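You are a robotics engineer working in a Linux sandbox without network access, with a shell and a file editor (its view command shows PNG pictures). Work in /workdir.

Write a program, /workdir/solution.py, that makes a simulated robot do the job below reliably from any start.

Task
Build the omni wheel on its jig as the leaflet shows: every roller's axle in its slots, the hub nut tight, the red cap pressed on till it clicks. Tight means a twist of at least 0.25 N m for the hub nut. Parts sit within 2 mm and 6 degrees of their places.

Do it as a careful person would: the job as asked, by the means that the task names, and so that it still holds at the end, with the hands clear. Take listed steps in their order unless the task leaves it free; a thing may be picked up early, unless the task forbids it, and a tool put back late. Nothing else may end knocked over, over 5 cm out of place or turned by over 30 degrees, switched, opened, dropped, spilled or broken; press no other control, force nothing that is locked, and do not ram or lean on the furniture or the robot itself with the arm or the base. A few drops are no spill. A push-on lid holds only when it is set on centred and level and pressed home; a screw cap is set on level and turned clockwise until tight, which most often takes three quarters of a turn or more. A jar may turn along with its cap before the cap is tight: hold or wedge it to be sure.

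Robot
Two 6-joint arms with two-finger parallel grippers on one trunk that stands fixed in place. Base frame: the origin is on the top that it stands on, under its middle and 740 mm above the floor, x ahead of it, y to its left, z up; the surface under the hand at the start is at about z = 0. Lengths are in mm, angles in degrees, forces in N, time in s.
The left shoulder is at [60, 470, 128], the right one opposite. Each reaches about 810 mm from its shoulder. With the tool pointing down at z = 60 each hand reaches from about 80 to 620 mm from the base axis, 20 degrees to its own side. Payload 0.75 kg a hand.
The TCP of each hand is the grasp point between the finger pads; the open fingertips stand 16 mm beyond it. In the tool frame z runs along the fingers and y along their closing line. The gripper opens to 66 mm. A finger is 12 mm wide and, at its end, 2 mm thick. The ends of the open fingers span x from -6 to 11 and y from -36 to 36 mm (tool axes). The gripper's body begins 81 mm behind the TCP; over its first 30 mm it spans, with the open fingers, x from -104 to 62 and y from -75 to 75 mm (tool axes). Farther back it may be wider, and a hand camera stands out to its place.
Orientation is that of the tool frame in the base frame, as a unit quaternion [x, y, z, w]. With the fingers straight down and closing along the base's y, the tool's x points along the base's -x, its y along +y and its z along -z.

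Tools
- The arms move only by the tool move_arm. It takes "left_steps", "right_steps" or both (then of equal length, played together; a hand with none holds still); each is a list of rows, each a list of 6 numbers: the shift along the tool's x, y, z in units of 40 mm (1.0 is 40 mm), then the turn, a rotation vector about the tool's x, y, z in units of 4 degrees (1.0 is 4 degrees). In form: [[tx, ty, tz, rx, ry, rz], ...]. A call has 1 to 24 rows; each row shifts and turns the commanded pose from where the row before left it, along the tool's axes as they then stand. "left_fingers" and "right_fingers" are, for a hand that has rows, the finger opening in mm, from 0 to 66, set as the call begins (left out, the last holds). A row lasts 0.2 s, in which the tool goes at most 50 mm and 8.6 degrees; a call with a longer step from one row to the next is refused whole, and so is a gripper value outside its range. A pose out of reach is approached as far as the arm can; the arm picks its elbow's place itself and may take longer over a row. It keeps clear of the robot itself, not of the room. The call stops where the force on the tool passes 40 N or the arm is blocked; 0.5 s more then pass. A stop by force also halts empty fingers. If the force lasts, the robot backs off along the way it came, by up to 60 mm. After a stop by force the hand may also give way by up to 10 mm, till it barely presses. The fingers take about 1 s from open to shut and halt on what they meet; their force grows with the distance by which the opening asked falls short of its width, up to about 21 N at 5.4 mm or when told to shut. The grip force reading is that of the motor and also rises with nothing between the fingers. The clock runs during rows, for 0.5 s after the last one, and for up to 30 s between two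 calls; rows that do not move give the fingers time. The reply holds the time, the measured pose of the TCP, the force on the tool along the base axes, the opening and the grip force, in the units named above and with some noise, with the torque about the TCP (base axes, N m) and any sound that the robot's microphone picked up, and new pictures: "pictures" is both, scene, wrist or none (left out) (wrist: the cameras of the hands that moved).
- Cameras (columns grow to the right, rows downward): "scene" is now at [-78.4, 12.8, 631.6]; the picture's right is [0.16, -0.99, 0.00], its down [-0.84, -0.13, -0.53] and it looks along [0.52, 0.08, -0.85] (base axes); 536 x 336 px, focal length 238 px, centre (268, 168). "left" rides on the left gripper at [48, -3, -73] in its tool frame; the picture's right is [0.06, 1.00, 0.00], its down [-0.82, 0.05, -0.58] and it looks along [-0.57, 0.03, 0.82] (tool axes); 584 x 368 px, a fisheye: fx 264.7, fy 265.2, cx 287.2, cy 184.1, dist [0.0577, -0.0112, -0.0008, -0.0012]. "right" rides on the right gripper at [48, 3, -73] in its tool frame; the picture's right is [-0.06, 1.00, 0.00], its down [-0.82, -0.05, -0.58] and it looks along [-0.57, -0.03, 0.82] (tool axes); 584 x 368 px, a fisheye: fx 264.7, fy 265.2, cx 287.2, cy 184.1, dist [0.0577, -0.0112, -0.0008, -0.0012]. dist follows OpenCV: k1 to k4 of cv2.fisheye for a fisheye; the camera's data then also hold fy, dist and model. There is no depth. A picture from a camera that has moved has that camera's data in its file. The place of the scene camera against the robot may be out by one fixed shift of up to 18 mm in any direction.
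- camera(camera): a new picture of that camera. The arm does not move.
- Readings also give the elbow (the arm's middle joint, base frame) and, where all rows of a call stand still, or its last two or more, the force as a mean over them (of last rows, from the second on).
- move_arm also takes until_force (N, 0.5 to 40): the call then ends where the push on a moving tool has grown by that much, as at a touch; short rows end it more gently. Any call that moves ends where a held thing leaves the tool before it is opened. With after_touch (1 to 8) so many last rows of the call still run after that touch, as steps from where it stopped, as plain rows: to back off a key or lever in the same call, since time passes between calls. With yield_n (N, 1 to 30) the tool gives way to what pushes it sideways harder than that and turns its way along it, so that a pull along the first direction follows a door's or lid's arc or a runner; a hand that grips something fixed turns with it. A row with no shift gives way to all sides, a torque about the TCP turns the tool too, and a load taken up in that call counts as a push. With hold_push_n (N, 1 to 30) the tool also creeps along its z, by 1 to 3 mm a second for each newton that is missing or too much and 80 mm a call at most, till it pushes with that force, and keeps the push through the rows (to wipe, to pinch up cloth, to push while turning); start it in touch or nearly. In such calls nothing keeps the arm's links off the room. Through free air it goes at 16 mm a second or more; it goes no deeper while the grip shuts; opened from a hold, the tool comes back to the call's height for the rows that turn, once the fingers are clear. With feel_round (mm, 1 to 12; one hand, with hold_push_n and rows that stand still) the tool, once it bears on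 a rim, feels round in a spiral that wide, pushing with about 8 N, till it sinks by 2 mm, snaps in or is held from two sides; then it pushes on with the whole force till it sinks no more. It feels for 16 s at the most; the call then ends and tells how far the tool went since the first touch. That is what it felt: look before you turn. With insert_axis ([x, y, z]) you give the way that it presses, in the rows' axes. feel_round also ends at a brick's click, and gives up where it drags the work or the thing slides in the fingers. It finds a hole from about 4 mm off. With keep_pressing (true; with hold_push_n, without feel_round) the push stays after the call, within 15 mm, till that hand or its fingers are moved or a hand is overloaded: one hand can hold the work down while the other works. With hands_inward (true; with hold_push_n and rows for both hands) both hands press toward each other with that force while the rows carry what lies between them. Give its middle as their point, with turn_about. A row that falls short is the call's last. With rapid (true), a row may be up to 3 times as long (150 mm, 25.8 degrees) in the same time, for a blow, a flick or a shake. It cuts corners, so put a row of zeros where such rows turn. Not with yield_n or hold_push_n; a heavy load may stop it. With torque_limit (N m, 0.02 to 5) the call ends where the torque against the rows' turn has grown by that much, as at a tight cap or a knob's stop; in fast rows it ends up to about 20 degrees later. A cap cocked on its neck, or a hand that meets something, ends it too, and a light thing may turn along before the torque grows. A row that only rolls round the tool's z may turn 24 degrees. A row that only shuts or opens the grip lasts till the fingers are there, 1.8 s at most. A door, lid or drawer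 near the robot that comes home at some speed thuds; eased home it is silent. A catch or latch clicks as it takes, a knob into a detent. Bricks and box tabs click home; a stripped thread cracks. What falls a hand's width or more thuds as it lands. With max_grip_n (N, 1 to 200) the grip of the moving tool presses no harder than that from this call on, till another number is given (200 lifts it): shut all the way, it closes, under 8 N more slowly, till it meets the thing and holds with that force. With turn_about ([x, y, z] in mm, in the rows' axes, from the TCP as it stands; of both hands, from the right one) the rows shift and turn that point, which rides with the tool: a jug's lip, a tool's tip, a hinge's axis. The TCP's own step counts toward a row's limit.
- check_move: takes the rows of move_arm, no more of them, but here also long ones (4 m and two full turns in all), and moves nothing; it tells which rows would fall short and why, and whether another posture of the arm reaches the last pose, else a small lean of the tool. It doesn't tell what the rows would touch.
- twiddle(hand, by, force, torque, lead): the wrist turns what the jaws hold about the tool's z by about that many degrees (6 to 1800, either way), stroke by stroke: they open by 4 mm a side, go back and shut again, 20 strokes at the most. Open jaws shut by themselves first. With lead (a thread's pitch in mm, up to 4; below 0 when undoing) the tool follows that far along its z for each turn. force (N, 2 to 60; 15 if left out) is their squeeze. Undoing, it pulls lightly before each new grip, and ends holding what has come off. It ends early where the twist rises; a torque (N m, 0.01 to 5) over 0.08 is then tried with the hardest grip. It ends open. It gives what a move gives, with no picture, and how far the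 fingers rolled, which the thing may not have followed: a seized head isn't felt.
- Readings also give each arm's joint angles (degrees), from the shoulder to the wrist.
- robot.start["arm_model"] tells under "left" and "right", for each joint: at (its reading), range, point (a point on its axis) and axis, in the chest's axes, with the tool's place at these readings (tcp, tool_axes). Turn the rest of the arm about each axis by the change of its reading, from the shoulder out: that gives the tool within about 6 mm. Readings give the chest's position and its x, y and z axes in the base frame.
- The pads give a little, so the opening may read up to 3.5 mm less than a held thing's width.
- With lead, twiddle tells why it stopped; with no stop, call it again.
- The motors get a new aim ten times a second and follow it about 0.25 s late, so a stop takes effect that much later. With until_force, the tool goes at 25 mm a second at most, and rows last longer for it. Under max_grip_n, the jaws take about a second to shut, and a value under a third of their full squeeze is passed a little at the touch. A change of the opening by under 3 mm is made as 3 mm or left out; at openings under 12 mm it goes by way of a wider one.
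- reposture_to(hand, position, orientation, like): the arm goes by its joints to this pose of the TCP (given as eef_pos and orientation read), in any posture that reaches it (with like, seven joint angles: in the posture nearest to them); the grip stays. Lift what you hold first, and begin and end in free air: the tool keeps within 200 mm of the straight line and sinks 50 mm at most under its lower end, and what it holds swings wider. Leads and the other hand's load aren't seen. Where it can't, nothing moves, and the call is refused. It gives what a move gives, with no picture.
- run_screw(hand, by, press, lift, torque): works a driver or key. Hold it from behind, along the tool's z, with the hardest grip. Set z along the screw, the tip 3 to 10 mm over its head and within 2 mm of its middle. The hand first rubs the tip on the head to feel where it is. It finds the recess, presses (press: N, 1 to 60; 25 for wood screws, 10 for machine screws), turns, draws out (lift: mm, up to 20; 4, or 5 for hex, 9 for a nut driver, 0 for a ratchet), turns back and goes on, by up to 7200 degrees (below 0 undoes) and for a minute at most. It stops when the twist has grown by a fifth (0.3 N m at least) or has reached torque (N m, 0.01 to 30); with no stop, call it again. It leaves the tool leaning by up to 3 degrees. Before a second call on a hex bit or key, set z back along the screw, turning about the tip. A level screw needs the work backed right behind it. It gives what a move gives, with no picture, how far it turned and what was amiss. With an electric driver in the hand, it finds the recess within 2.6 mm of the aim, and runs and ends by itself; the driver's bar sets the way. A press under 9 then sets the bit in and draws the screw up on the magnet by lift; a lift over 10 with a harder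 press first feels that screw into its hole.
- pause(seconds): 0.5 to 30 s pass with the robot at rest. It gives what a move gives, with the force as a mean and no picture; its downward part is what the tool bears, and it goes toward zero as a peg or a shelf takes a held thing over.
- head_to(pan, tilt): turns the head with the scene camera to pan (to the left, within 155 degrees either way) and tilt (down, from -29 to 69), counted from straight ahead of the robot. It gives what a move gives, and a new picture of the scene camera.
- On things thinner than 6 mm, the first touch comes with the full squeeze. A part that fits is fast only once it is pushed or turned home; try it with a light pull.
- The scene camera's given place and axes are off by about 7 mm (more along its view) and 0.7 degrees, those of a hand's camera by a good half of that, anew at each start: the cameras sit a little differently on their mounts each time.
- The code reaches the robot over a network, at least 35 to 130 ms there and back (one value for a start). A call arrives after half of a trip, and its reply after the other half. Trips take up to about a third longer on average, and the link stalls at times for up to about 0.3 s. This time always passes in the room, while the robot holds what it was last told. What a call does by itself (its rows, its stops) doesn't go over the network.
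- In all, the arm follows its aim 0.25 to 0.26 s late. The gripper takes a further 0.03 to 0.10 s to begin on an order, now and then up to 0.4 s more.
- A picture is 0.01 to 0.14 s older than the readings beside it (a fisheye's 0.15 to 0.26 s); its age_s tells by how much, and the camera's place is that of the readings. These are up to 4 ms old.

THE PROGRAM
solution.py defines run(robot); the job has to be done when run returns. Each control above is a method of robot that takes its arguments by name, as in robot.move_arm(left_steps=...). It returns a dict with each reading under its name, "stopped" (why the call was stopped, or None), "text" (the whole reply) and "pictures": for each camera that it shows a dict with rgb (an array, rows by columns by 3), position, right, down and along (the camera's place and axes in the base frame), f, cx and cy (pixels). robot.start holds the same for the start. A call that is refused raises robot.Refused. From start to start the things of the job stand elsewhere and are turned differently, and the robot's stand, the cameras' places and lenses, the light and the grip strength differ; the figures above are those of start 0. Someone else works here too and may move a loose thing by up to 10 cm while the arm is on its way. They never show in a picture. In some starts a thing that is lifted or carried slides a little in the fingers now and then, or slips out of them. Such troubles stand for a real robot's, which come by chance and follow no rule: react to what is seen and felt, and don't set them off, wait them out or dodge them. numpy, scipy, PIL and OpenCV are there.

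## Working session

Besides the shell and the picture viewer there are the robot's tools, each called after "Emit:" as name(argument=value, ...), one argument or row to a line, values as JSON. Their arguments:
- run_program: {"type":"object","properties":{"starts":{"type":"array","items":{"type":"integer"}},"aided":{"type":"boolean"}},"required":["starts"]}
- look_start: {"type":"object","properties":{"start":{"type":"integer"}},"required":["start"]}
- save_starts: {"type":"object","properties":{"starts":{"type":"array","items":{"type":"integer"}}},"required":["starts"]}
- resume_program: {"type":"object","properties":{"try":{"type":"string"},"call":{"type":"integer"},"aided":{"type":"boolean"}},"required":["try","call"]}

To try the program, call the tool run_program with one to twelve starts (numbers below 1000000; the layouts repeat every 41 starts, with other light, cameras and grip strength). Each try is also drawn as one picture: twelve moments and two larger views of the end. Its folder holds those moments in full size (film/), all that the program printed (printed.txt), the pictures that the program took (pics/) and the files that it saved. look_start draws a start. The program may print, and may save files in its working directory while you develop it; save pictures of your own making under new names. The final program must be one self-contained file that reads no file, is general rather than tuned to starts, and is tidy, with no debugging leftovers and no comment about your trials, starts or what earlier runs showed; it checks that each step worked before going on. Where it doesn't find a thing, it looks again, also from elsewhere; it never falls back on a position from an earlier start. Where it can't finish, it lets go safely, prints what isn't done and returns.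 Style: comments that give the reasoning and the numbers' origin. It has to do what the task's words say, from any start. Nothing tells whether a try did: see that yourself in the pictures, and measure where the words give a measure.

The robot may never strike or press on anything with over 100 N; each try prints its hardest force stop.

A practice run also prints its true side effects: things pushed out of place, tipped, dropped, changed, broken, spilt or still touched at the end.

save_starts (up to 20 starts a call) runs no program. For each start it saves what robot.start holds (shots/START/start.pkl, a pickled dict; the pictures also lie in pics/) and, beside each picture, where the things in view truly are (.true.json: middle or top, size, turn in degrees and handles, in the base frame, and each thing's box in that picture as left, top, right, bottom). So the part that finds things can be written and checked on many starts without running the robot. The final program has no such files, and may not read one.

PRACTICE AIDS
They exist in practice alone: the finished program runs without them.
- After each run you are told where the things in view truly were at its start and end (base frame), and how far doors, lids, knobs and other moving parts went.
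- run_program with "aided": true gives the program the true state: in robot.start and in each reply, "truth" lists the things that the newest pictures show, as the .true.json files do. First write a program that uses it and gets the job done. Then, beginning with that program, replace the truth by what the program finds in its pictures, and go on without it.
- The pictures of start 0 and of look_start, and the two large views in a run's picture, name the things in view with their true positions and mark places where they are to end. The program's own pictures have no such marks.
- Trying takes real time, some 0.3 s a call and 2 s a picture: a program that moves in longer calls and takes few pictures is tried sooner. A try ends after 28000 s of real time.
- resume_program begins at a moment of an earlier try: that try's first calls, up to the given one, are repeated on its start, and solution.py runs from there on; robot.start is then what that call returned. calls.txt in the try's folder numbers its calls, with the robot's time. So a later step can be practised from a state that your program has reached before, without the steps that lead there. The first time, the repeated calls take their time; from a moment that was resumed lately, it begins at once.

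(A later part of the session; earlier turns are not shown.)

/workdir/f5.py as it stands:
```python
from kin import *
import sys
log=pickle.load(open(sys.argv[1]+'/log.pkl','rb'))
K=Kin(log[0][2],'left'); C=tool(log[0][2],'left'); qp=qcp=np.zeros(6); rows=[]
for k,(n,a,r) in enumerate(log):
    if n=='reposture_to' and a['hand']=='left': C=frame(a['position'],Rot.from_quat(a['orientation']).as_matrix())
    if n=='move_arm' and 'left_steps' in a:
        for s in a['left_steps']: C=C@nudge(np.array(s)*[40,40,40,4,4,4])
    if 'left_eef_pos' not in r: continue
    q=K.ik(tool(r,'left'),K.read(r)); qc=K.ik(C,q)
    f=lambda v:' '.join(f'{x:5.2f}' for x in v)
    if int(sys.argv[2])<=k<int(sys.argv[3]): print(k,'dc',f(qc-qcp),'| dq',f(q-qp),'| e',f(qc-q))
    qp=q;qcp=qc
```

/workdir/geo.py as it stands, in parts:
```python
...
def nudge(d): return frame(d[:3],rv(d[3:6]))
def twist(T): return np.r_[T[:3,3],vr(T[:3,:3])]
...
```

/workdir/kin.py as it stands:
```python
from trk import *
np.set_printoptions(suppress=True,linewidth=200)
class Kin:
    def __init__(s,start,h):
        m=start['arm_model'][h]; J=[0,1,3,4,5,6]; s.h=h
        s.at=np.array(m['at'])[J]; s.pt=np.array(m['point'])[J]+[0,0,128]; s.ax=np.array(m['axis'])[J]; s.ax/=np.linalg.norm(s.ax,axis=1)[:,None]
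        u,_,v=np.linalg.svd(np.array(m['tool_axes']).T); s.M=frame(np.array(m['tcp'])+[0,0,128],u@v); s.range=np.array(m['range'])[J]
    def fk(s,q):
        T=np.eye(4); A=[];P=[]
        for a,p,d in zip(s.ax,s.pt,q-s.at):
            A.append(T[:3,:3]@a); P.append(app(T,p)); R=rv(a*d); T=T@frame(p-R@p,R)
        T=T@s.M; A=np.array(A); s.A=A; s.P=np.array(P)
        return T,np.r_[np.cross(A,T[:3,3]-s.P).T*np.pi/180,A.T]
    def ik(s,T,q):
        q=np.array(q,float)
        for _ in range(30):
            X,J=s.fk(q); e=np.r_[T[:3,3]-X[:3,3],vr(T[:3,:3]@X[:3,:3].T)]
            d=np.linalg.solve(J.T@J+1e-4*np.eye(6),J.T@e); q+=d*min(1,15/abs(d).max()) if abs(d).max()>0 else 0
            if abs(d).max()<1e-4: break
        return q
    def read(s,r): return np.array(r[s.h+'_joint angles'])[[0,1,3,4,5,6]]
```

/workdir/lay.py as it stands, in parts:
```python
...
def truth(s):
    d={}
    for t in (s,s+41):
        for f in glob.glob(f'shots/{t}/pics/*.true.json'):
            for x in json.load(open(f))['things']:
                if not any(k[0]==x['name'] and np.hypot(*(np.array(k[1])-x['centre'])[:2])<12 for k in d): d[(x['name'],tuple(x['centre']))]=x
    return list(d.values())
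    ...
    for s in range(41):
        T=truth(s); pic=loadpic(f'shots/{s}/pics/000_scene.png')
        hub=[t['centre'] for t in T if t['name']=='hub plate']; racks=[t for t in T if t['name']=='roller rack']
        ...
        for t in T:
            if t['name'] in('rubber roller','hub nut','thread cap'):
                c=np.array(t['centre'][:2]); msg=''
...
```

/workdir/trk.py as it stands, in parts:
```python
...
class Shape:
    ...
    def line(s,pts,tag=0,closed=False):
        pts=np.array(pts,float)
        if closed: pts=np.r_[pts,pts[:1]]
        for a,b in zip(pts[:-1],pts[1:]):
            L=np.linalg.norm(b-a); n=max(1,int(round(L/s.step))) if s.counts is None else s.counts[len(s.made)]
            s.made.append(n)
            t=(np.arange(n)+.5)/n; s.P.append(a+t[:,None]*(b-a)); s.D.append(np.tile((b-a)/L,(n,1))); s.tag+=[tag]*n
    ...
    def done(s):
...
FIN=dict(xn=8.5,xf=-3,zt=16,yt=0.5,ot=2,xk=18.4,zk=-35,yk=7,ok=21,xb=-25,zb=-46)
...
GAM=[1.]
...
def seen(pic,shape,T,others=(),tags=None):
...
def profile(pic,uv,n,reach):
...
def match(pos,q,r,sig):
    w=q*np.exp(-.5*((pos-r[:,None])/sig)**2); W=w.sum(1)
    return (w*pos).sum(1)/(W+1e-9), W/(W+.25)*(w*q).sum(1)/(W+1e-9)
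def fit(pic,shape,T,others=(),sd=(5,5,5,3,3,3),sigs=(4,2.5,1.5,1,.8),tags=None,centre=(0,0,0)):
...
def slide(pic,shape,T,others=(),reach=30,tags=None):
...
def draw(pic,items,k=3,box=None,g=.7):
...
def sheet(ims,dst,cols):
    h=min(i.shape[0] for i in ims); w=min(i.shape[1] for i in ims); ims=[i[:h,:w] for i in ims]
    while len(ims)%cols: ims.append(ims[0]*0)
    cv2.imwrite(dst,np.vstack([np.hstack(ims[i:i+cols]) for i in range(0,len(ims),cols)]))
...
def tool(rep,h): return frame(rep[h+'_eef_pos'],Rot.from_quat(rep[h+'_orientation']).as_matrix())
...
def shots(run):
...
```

View /workdir/v/a.png

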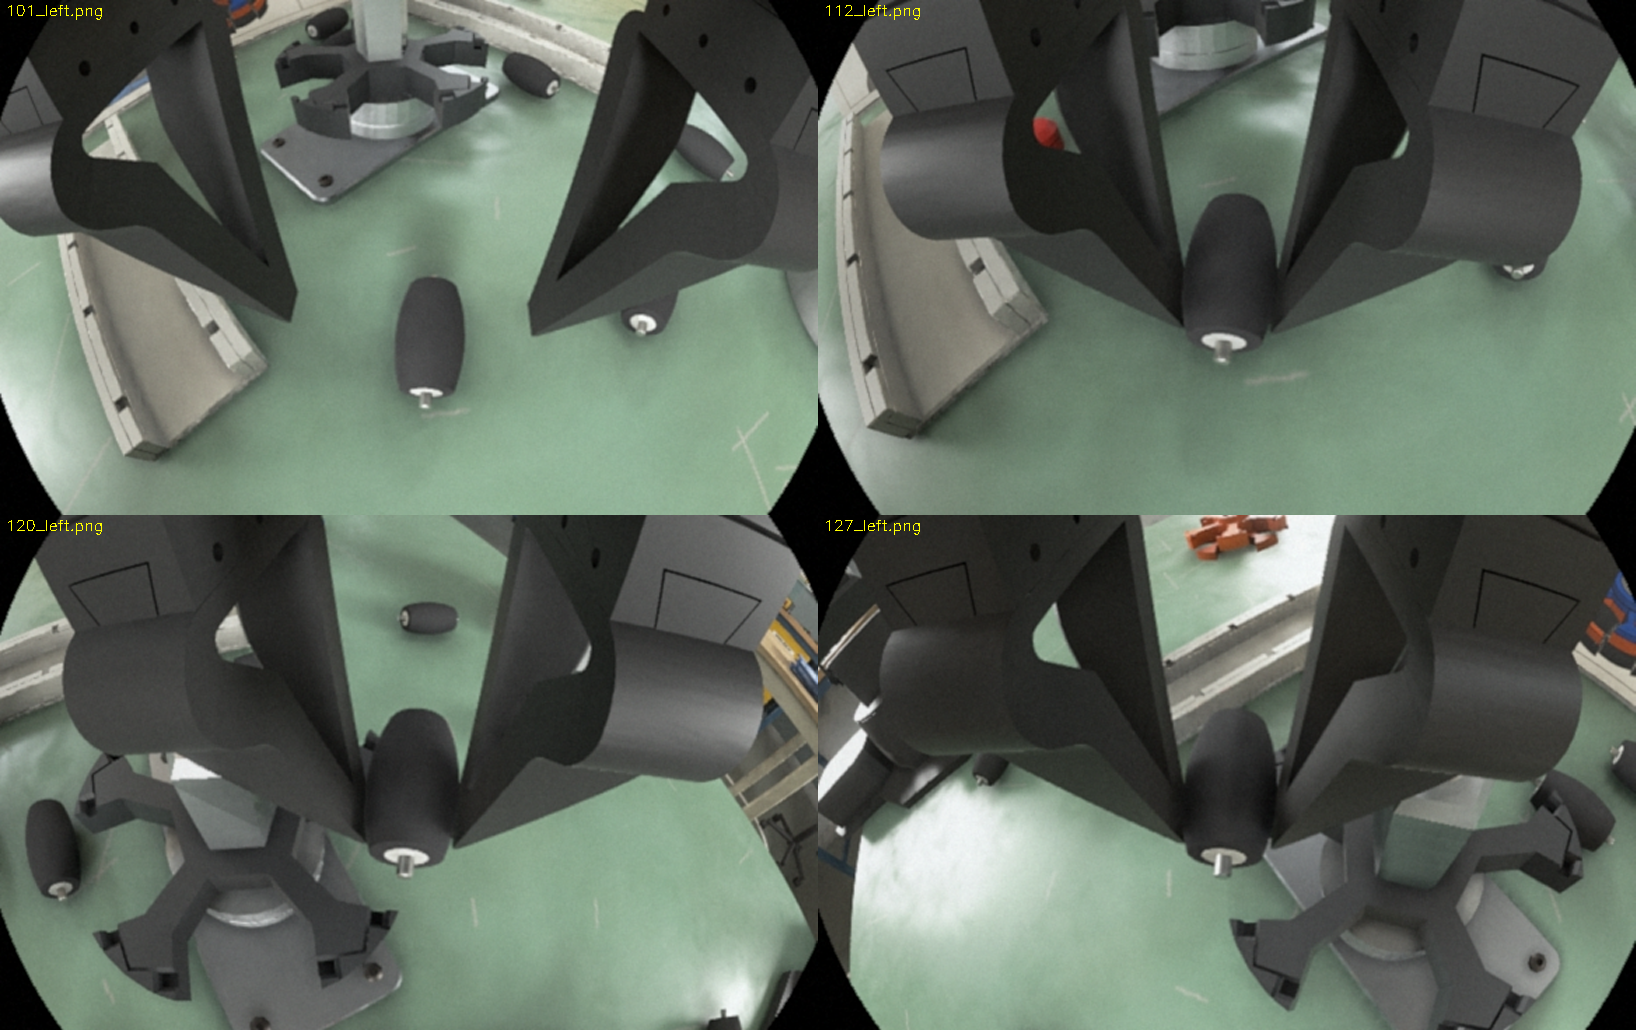

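```bash
cd /workdir; python3 f5.py runs/007_start0 24 106
```

```text
24 dc -14.32  4.56 -0.33 -0.01 -4.22 -14.32 | dq -14.69  2.38  0.64  0.07 -3.75 -14.70 | e -0.11  0.02 -1.07  0.08 -0.09 -0.07
25 dc -0.02 -0.36  0.26  0.03 -0.44 -0.39 | dq -0.16  0.09 -0.12  0.00 -0.37 -0.68 | e  0.04 -0.43 -0.69  0.12 -0.15  0.22
26 dc  0.13  0.13  0.38 -1.41 -0.41  0.75 | dq -0.00 -0.03  0.07 -1.10 -0.44  0.75 | e  0.17 -0.27 -0.38 -0.19 -0.12  0.22
27 dc  1.16 -0.48  2.61  0.54 -2.11  1.43 | dq  1.16  0.05  2.33  0.30 -2.13  1.64 | e  0.17 -0.80 -0.10  0.05 -0.10  0.01
28 dc -1.97 -1.06  1.77  2.16 -1.11 -3.20 | dq -1.59  0.04  1.54  1.97 -0.92 -2.90 | e -0.20 -1.90  0.13  0.24 -0.29 -0.30
29 dc  0.99  0.48 -0.36 -2.34  0.38  1.75 | dq  0.72 -0.07  0.11 -2.03 -0.15  1.29 | e  0.06 -1.35 -0.35 -0.07  0.25  0.16
30 dc -0.44  0.16 -0.14  1.60  0.44 -1.00 | dq -0.11 -0.00 -0.01  1.47  0.73 -0.52 | e -0.27 -1.19 -0.48  0.06 -0.04 -0.32
31 dc  0.04 -1.50  0.83  0.80 -0.90 -1.33 | dq  0.03 -0.18 -0.03  0.53 -0.25 -0.99 | e -0.25 -2.51  0.38  0.33 -0.69 -0.66
32 dc -0.86  1.80 -3.09 -1.56  4.20 -0.90 | dq -0.82 -0.09 -2.03 -1.01  3.25 -1.21 | e -0.29 -0.62 -0.68 -0.22  0.26 -0.36
33 dc  0.13 -0.92  1.12 -1.06 -1.54  1.69 | dq -0.03  0.07  0.12 -1.16 -0.97  1.02 | e -0.13 -1.61  0.32 -0.12 -0.31  0.31
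34 dc -0.53 -1.31  1.43  1.81 -1.52  0.36 | dq -0.53 -0.56  1.52  1.80 -1.62  0.40 | e -0.13 -2.35  0.23 -0.11 -0.21  0.27
35 dc  1.20  1.17 -4.30 -1.03  4.78  1.02 | dq  1.00  0.00 -3.34 -1.10  4.16  1.42 | e  0.07 -1.19 -0.73 -0.03  0.41 -0.13
36 dc -0.94  0.09 -0.91 -1.76  0.73 -1.60 | dq -0.64 -0.07 -1.87 -1.63  1.57 -1.41 | e -0.22 -1.03  0.23 -0.16 -0.42 -0.32
37 dc -0.49 -0.29  0.37  0.81 -0.91 -0.86 | dq -0.43 -0.02  0.03  0.34 -0.78 -0.98 | e -0.28 -1.29  0.57  0.31 -0.55 -0.20
38 dc -0.43  0.05 -0.07  0.72  0.25  1.47 | dq -0.56 -0.01  0.04  0.88 -0.15  0.93 | e -0.15 -1.23  0.46  0.16 -0.16  0.35
39 dc -0.22 -1.01  1.36  1.93 -0.90 -3.35 | dq -0.18 -0.00  1.16  1.85 -0.51 -2.89 | e -0.19 -2.24  0.66  0.24 -0.56 -0.12
40 dc  1.22  0.73  0.01 -1.97  0.44  2.24 | dq  0.96  0.05  0.28 -1.73 -0.12  1.76 | e  0.07 -1.55  0.39  0.00 -0.00  0.37
41 dc  0.35  0.44 -0.06 -0.64 -0.04  0.51 | dq  0.37 -0.02  0.06 -0.67 -0.03  0.50 | e  0.06 -1.09  0.27  0.03 -0.02  0.39
42 dc  0.26 -0.55  0.07 -0.03 -0.73  0.64 | dq  0.19 -0.04  0.33  0.03 -0.69  0.86 | e  0.13 -1.60  0.01 -0.02 -0.06  0.16
43 dc  0.44 -0.90  2.10  1.49 -0.74  0.57 | dq  0.63 -0.44  2.11  1.13 -0.58  0.86 | e -0.06 -2.06 -0.00  0.33 -0.22 -0.13
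44 dc -0.55  1.58 -3.88  0.73  3.14 -1.62 | dq -0.30 -0.12 -3.20  0.76  2.82 -1.31 | e -0.31 -0.36 -0.69  0.30  0.10 -0.44
45 dc  0.93 -0.51  0.70 -2.28 -0.86  3.25 | dq  0.49 -0.03 -0.00 -1.85 -0.53  2.61 | e  0.13 -0.84  0.01 -0.12 -0.23  0.20
46 dc  0.24 -0.99  1.77  0.26 -1.74 -0.82 | dq  0.22  0.06  1.39  0.09 -1.52 -0.38 | e  0.14 -1.89  0.38  0.05 -0.45 -0.24
47 dc -1.81  0.76 -0.99  2.39  2.40 -3.12 | dq -1.37 -0.00 -0.05  2.30  1.83 -3.10 | e -0.29 -1.13 -0.56  0.13  0.13 -0.27
48 dc  1.61 -1.71  1.80 -0.72 -1.07  2.49 | dq  1.14 -0.37  0.94 -0.47 -0.80  1.68 | e  0.18 -2.47  0.30 -0.12 -0.14  0.54
49 dc  0.34 -0.46  1.35 -0.70 -1.98 -0.23 | dq  0.42 -0.34  0.88 -0.72 -1.45  0.20 | e  0.10 -2.59  0.77 -0.10 -0.67  0.12
50 dc  0.18  0.61 -0.14 -0.29  0.38  2.81 | dq  0.08  0.00  0.10 -0.05 -0.03  2.66 | e  0.20 -1.99  0.53 -0.34 -0.25  0.27
51 dc  0.77  1.13  0.38 -1.82 -0.67 -0.00 | dq  0.51 -0.02  0.34 -1.85 -0.33  0.00 | e  0.45 -0.84  0.57 -0.31 -0.59  0.26
52 dc -0.84 -1.03 -1.92  2.30  2.13 -0.16 | dq -0.28 -0.06 -0.56  1.90  1.29  0.07 | e -0.11 -1.81 -0.79  0.10  0.25  0.03
53 dc -0.44  0.54 -0.71  0.21  0.98 -2.33 | dq -0.34  0.03 -0.70  0.14  0.95 -2.01 | e -0.21 -1.30 -0.81  0.17  0.27 -0.30
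54 dc -0.45 -1.49  3.14  0.60 -4.60  0.01 | dq -0.61 -0.41  2.15  0.83 -4.04 -0.40 | e -0.05 -2.38  0.18 -0.07 -0.29  0.12
55 dc  1.02  1.58 -3.06 -1.05  3.14  0.49 | dq  0.87 -0.15 -2.01 -1.04  2.69  0.60 | e  0.10 -0.64 -0.88 -0.07  0.17  0.01
56 dc  0.07 -2.26  2.80 -0.54 -1.97  2.01 | dq -0.01 -0.80  2.08 -0.22 -1.82  1.54 | e  0.18 -2.11 -0.16 -0.39  0.01  0.48
57 dc -1.31  0.38 -0.37  2.29  0.35 -2.50 | dq -0.95 -0.00 -0.00  1.87  0.31 -1.73 | e -0.18 -1.73 -0.53  0.03  0.05 -0.29
58 dc  1.32 -0.02  0.54 -2.35 -0.52  0.49 | dq  0.95 -0.02 -0.05 -2.34 -0.09 -0.07 | e  0.19 -1.74  0.05  0.02 -0.38  0.27
59 dc -0.05  1.47 -2.19 -0.51  1.93 -0.63 | dq -0.01 -0.08 -1.45 -0.32  1.47 -0.07 | e  0.14 -0.19 -0.68 -0.17  0.09 -0.29
60 dc -1.27  0.11  1.69  1.94 -1.78 -0.84 | dq -1.02  0.11  0.76  1.72 -1.42 -1.01 | e -0.10 -0.19  0.24  0.04 -0.27 -0.11
61 dc -1.21  0.03  0.35  2.55 -0.56  0.79 | dq -1.09 -0.06  0.56  2.46 -0.77  0.50 | e -0.22 -0.09  0.03  0.13 -0.06  0.18
62 dc  0.93  0.66 -0.53 -1.61  1.14 -0.55 | dq  0.60  0.61  0.01 -1.44  0.79 -0.20 | e  0.11 -0.05 -0.51 -0.03  0.29 -0.18
63 dc  2.06  1.16 -0.46 -2.82 -0.11  0.94 | dq  2.05  0.85 -0.09 -2.79  0.06  0.53 | e  0.13  0.26 -0.88 -0.06  0.13  0.24
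64 dc  0.89 -1.04  3.29 -0.30 -6.53  3.81 | dq  0.96  0.17  2.25 -0.28 -5.95  3.90 | e  0.06 -0.94  0.16 -0.08 -0.45  0.15
65 dc -9.15 -0.98 -2.48 15.67  2.54  6.42 | dq -8.83 -0.14 -1.58 15.13  1.86  6.28 | e -0.25 -1.79 -0.75  0.47  0.23  0.29
66 dc  4.43  5.42 -8.00 -24.28  5.75 -34.78 | dq  3.95  4.08 -8.74 -23.60  6.55 -34.53 | e  0.23 -0.45 -0.01 -0.22 -0.57  0.03
67 dc -4.52 -1.41  1.66 17.15 -0.21  0.64 | dq -3.92 -0.13  1.31 16.69 -0.55  0.49 | e -0.37 -1.73  0.34  0.24 -0.24  0.18
68 dc  8.07 -8.36 12.86 -0.70 -21.91 81.96 | dq  7.56 -7.96 13.09 -0.48 -21.96 82.10 | e  0.14 -2.13  0.11  0.02 -0.19  0.05
69 dc -0.37  8.56 -13.40 -6.60 25.05 -73.85 | dq -0.48  6.51 -12.57 -6.17 24.62 -73.59 | e  0.25 -0.08 -0.72 -0.40  0.23 -0.21
70 dc  6.66  4.34 -5.75 -8.19  2.48 73.38 | dq  6.65  4.52 -6.00 -8.41  2.77 72.64 | e  0.27 -0.26 -0.47 -0.18 -0.06  0.52
71 dc -4.85 11.41 -17.62  5.43 11.99 41.53 | dq -4.39 11.58 -17.98  5.11 12.19 41.46 | e -0.19 -0.43 -0.10  0.14 -0.26  0.59
72 dc -6.58 -19.61 29.53 14.61 -24.83 -106.00 | dq -6.70 -17.77 29.41 14.49 -25.18 -105.28 | e -0.06 -2.27  0.02  0.27  0.09 -0.13
73 dc 12.51 19.47 -26.67 -23.92 33.01 54.35 | dq 12.26 17.42 -26.01 -23.59 32.77 53.80 | e  0.19 -0.22 -0.64 -0.06  0.33  0.42
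74 dc -11.57 -17.32 23.04 18.13 -24.05 -73.32 | dq -11.30 -15.09 22.04 17.97 -23.24 -72.89 | e -0.08 -2.45  0.35  0.10 -0.47 -0.01
75 dc  4.57  7.73 -10.20 -7.65 14.09 43.85 | dq  4.22  5.32 -9.13 -7.60 13.43 43.45 | e  0.27 -0.03 -0.71  0.05  0.20  0.39
76 dc  4.41 -5.79  7.72 -3.65 -21.57 68.18 | dq  4.33 -3.61  6.98 -3.41 -21.12 67.97 | e  0.35 -2.21  0.03 -0.18 -0.25  0.60
77 dc  7.32 -0.81  4.44 -20.40  0.37 -1.51 | dq  7.55 -0.92  4.33 -20.11  0.37 -0.69 | e  0.13 -2.10  0.13 -0.48 -0.25 -0.21
78 dc -12.82  4.54 -9.94 32.47  7.79 -34.52 | dq -12.53  2.66 -9.08 31.80  7.26 -34.68 | e -0.17 -0.22 -0.73  0.19  0.28 -0.05
79 dc -10.01  0.71 -0.80  2.02  3.38 -105.08 | dq -10.03  0.75 -1.12  2.05  3.60 -105.23 | e -0.15 -0.25 -0.41  0.15  0.06  0.10
80 dc 14.86 -1.94  2.53 -11.14 -9.21 140.28 | dq 14.61 -1.86  2.82 -11.06 -9.24 140.12 | e  0.10 -0.33 -0.70  0.08  0.09  0.25
81 dc  3.81 -22.20 27.58  2.67 -0.07 -76.37 | dq  3.78 -20.91 26.94  2.67 -0.21 -75.78 | e  0.13 -1.62 -0.06  0.08  0.22 -0.35
82 dc -0.00  8.05 11.90  0.00 -19.95 -0.00 | dq  0.01  6.16 12.03 -0.02 -19.57 -0.47 | e  0.12  0.27 -0.19  0.10 -0.15  0.12
83 dc -0.00 11.22  5.09  0.00 -16.31 -0.01 | dq -0.01  5.98  2.93  0.22 -9.06 -0.56 | e  0.13  5.51  1.97 -0.11 -7.40  0.67
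84 dc  0.00 -0.00  0.00 -0.00 -0.00  0.00 | dq -0.01 -0.03  0.01 -0.00  0.01 -0.01 | e  0.14  5.54  1.96 -0.11 -7.42  0.68
85 dc  0.00  0.00  0.00  0.00  0.00  0.00 | dq  0.00  0.00  0.00  0.00  0.00  0.00 | e  0.14  5.54  1.96 -0.11 -7.42  0.68
86 dc  0.00 -0.33 -0.07 -0.00  0.40  0.00 | dq  0.02 -0.01  0.02 -0.03  0.32  0.34 | e  0.12  5.22  1.86 -0.09 -7.33  0.34
87 dc  0.00 -0.33 -0.08 -0.00  0.40  0.00 | dq  0.02 -0.05 -0.00 -0.03  0.38 -0.01 | e  0.11  4.95  1.79 -0.06 -7.31  0.36
88 dc  0.00 -0.32 -0.08 -0.00  0.40  0.00 | dq  0.01 -0.00 -0.03  0.00  0.03  0.01 | e  0.10  4.63  1.73 -0.06 -6.93  0.35
89 dc  0.00 -0.32 -0.08 -0.00  0.40  0.00 | dq -0.06  0.03 -0.03  0.08  0.41 -0.06 | e  0.16  4.28  1.68 -0.14 -6.94  0.41
90 dc  0.00 -0.32 -0.09 -0.00  0.40  0.00 | dq  0.03 -0.13 -0.02 -0.03  0.48  0.00 | e  0.12  4.09  1.62 -0.11 -7.01  0.41
91 dc  0.00 -0.32 -0.09 -0.00  0.40  0.00 | dq -0.05 -0.23 -0.25  0.10  0.56 -0.12 | e  0.18  4.00  1.78 -0.21 -7.17  0.52
92 dc  0.00 -0.00  0.00 -0.00 -0.00  0.00 | dq  0.06 -0.16 -0.12 -0.42  0.26  0.50 | e  0.11  4.16  1.90  0.21 -7.43  0.03
93 dc -0.03 -7.32 -2.83 -0.00 10.15 -0.02 | dq  0.01 -6.20 -3.59  0.10 10.04 -0.18 | e  0.08  3.04  2.66  0.11 -7.32  0.18
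94 dc  0.16 -9.02 -10.89 -0.00 19.91  0.17 | dq  0.02 -6.02 -13.61  0.01 19.63  0.09 | e  0.22  0.04  5.38  0.09 -7.04  0.26
95 dc -10.13 23.81 -29.84  5.65 18.73 -86.75 | dq -9.65 22.85 -30.40  5.92 18.74 -85.26 | e -0.26  1.00  5.94 -0.19 -7.05 -1.23
96 dc  0.05  3.63  6.46  0.09 -10.04 -0.95 | dq -0.00  2.12  7.64 -0.06 -10.03 -1.42 | e -0.20  2.51  4.76 -0.04 -7.05 -0.76
97 dc  0.02  2.03  1.98  0.09 -4.00 -0.39 | dq -0.11  1.49  2.90  0.01 -4.36 -0.55 | e -0.07  3.05  3.84  0.03 -6.69 -0.61
98 dc  0.01  1.35  1.00  0.06 -2.34 -0.24 | dq -0.03  1.25  0.95  0.05 -2.31 -0.16 | e -0.03  3.16  3.89  0.05 -6.73 -0.68
99 dc -0.09 -7.01 -9.44 -0.24 16.38  1.58 | dq  0.01 -2.67 -10.82 -0.09 15.98  1.40 | e -0.13 -1.18  5.27 -0.10 -6.33 -0.50
100 dc -0.01 -0.01  0.01  0.09 -0.02 166.15 | dq  0.00 -0.40 -0.38 -0.03  0.36 165.81 | e -0.14 -0.78  5.66  0.02 -6.71 -0.17
101 dc  0.00 -0.00  0.00 -0.00 -0.01 13.85 | dq  0.03 -0.07 -0.01 -0.06 -0.01 14.14 | e -0.17 -0.71  5.67  0.08 -6.71 -0.46
102 dc  0.05  3.63  6.46  0.09 -10.04 -0.97 | dq -0.08  0.18  8.07  0.14 -10.65 -0.58 | e -0.03  2.73  4.06  0.03 -6.10 -0.85
103 dc  0.02  2.03  1.98  0.09 -4.00 -0.40 | dq  0.05  1.66  2.32 -0.09 -3.85 -0.43 | e -0.06  3.11  3.72  0.21 -6.24 -0.82
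104 dc  0.01  1.35  1.00  0.07 -2.34 -0.24 | dq -0.03  1.10  1.06  0.02 -2.14 -0.25 | e -0.01  3.36  3.66  0.25 -6.44 -0.81
105 dc -0.09 -7.01 -9.44 -0.24 16.38  1.61 | dq -0.01 -2.91 -10.79 -0.01 16.21  1.12 | e -0.10 -0.74  5.01  0.02 -6.27 -0.33
```

```bash
cd /workdir; cat > f8.py <<'E'
from kin import *
GAM[0]=1.5
def both(p,w,counts=None):
    s=Shape(counts=counts)
    y=lambda z:p['yt']+(p['yk']-p['yt'])*(z-p['zt'])/(p['zk']-p['zt'])
    for m in(1,-1):
        f=lambda P:(np.array(P,float)+[0,w/2,0])*[1,m,1]
        near=[p['xn'],p['yt'],p['zt']];far=[p['xf'],p['yt'],p['zt']];knee=[p['xk'],p['yk'],p['zk']];back=[p['xb'],p['yb'],p['zb']]
        s.line(f([back,far,near,knee])); s.line(f([[p['xn'],p['ot'],p['zt']],[p['xo'],p['ok'],p['zk']]]),1)
        s.line(f([[p['xi'],p['yi'],-45],[p['xa'],y(-2),-2]]))
    return s.done()
P={**FIN,'xi':-15.5,'xa':.8,'zb':-42,'xb':-23.5,'yb':7.9,'yi':8.2,'xo':18.4}
S=shots('runs/007_start0')
print([(v['k'],v['h'][0],v['w']) for v in S[:16]])
groups=[]
for h in('left','right'):
    vs=[v for v in S if v['h']==h and v['k']<14]
    groups.append(dict(X=inv(vs[0]['pic'].T)@vs[0]['tool'],views=vs,wt=4))
for st in range(1,25):
    r=pickle.load(open(f'shots/{st}/start.pkl','rb'))
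    for h in('left','right'):
        pic=Pic(r['pictures'][h]); groups.append(dict(X=inv(pic.T)@tool(r,h),views=[dict(pic=pic,w=r[h+'_grip_width'])],wt=1))
for g in groups:
    v=max(g['views'],key=lambda v:v['w']); X=g['X']; Sh=both(P,v['w'])
    T,s=slide(v['pic'],Sh,X,(),16); T,sc,sd=fit(v['pic'],Sh,T,sd=(3,3,3,1,1,1),centre=inv(X)[:3,3]); g['C']=inv(T)
free=[k for k in P if k not in('zk','zb')]; m=len(free)
for sig in (4,3,3,2,2,1.5,1.5,1,1,1):
    rows=[]
    for j,g in enumerate(groups):
        for v in g['views']:
            Sh=both(P,v['w']); T=inv(g['C']); pic=v['pic']; i,Q,uv,n=seen(pic,Sh,T); pos,q=profile(pic,uv,n,np.ceil(2.5*sig))
            f=lambda X,Q:((pic.px(app(X,Q))-uv)*n).sum(1)
            Jt=np.array([f(inv(g['C']@nudge(e*.01)),Q)*100 for e in np.eye(6)]).T
            Jp=np.array([f(T,both({**P,k:P[k]+.02},v['w'],Sh.made).P[i])*50 for k in free]).T
            rows.append((j,np.c_[Jp,Jt]*1,pos,q,g['wt']))
    x=np.zeros(m+6*len(groups)); pw=np.r_[np.full(m,1/25),np.tile(1/np.array([2.3,2.3,2.3,.4,.4,.4])**2,len(groups))]*4
    x0=np.r_[np.zeros(m),np.concatenate([twist(g['X']@g['C']) for g in groups])]
    for it in range(4):
        H=np.diag(pw); b=-pw*x0; ee=[]
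        for j,J,pos,q,wt in rows:
            ix=np.r_[np.arange(m),m+6*j+np.arange(6)]; r=J@x[ix]; mm,w=match(pos,q,r,sig); ee.append(np.sqrt((w*(mm-r)**2).sum()/w.sum())); w=w*wt
            H[np.ix_(ix,ix)]+=J.T@(J*w[:,None]); b[ix]+=J.T@(w*mm)
        x=np.linalg.solve(H,b)
    for k,d in zip(free,x): P[k]+=d
    for j,g in enumerate(groups): g['C']=g['C']@nudge(x[m+6*j:m+6*j+6])
sd=np.sqrt(np.diag(np.linalg.inv(H)))
print('rms',np.round(ee[:10],2),np.mean(ee),' '.join(f'{k}={P[k]:.2f}({s:.2f})' for k,s in zip(free,sd)))
D=np.array([twist(g['X']@g['C']) for g in groups]); print(D[:2].round(2),D.mean(0).round(2),D.std(0).round(2))
sheet([draw(v['pic'],[(both(P,v['w']),inv(groups[0]['C']),())],1.4) for v in groups[0]['views'][-4:]],'v/a.png',2)
E
python3 f8.py
```

```text
[(0, 'l', 65.9), (0, 'r', 65.9), (4, 'l', 65.9), (5, 'l', 45.0), (6, 'l', 23.9), (7, 'l', 0.0), (9, 'r', 65.9), (10, 'r', 45.0), (11, 'r', 23.9), (12, 'r', 0.0), (25, 'l', 65.9), (26, 'l', 65.9), (27, 'l', 65.9), (28, 'l', 65.9), (29, 'l', 65.9), (30, 'l', 65.9)]
rms [0.35 0.3  0.39 0.61 0.84 0.3  0.29 0.27 0.57 0.7 ] 0.4005384033395607 xn=9.03(0.17) xf=-1.16(0.17) zt=14.91(0.19) yt=-0.06(0.03) ot=0.54(0.07) xk=18.80(0.17) yk=4.01(0.04) ok=21.35(0.15) xb=-19.36(0.18) xi=-13.04(0.19) xa=3.37(0.18) yb=4.44(0.04) yi=6.11(0.05) xo=19.27(0.17)
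[[-0.89  2.   -3.58  0.32 -0.21  0.08]
 [ 4.19  0.82  4.44 -0.32 -0.11 -0.52]] [ 0.27  0.02 -0.04 -0.    0.01  0.08] [2.31 2.61 2.62 0.17 0.2  0.4 ]
```

View /workdir/v/a.png

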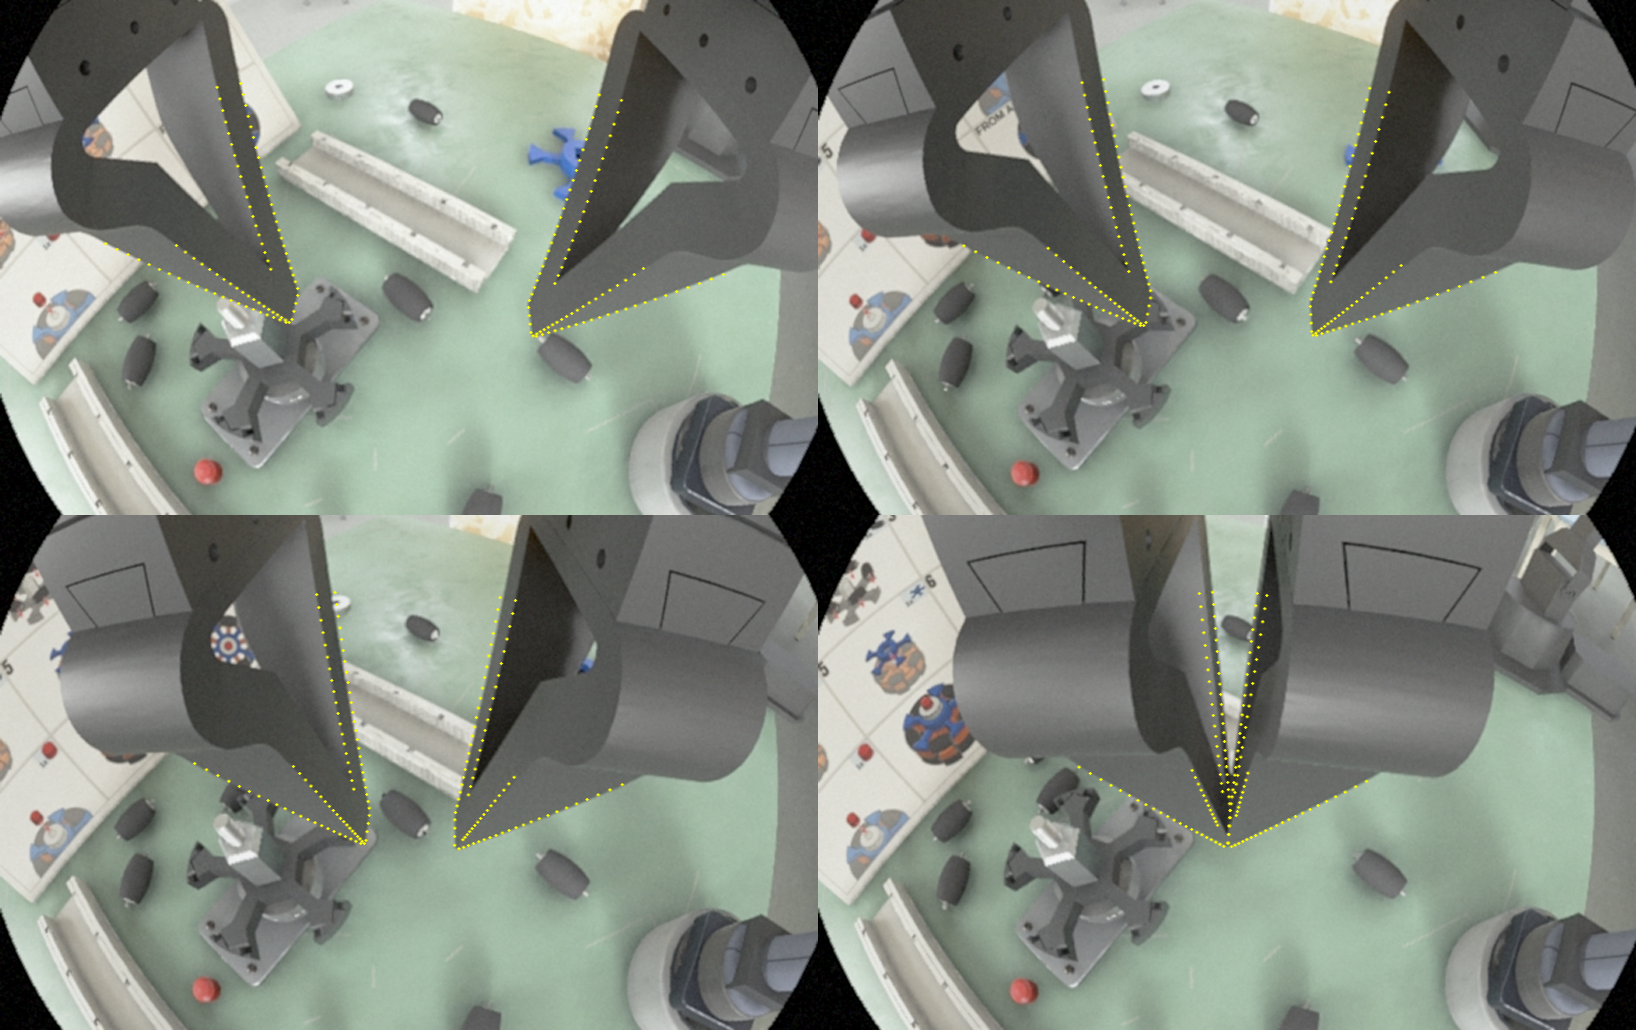

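```bash
cd /workdir; cat > crop.py <<'E'
from kin import *
import sys
out=[]
for name in ('hub nut','thread cap'):
    c=[]
    for f in glob.glob('shots/*/pics/000_[lr]*.true.json'):
        for t in json.load(open(f))['things']:
            if t['name']==name:
                b=t['box']; c.append((-(b[2]-b[0])*(b[3]-b[1]),f,b))
    c.sort(); n=0
    for a,f,b in c:
        x,y=(b[0]+b[2])//2,(b[1]+b[3])//2
        if x<40 or y<40 or x>540 or y>328: continue
        im=cv2.imread(f.replace('.true.json','.png'))[y-32:y+32,x-32:x+32][::-1,::-1]
        if im[28:36,28:36].max()<110: continue
        out.append(cv2.resize(im,None,fx=3,fy=3,interpolation=cv2.INTER_CUBIC)); n+=1
        if n==14: break
    while len(out)%7: out.append(out[0]*0)
sheet(out,'v/a.png',7)
sheet([cv2.imread(f'shots/{s}/pics/000_scene.png')[:260,60:480] for s in (1,3,5,10,13,16,18,25,34)],'v/b.png',3)
E
python3 crop.py
```

```text
Traceback (most recent call last):
  File "/workdir/crop.py", line 9, in <module>
    b=t['box']; c.append((-(b[2]-b[0])*(b[3]-b[1]),f,b))
      ~^^^^^^^
KeyError: 'box'
```

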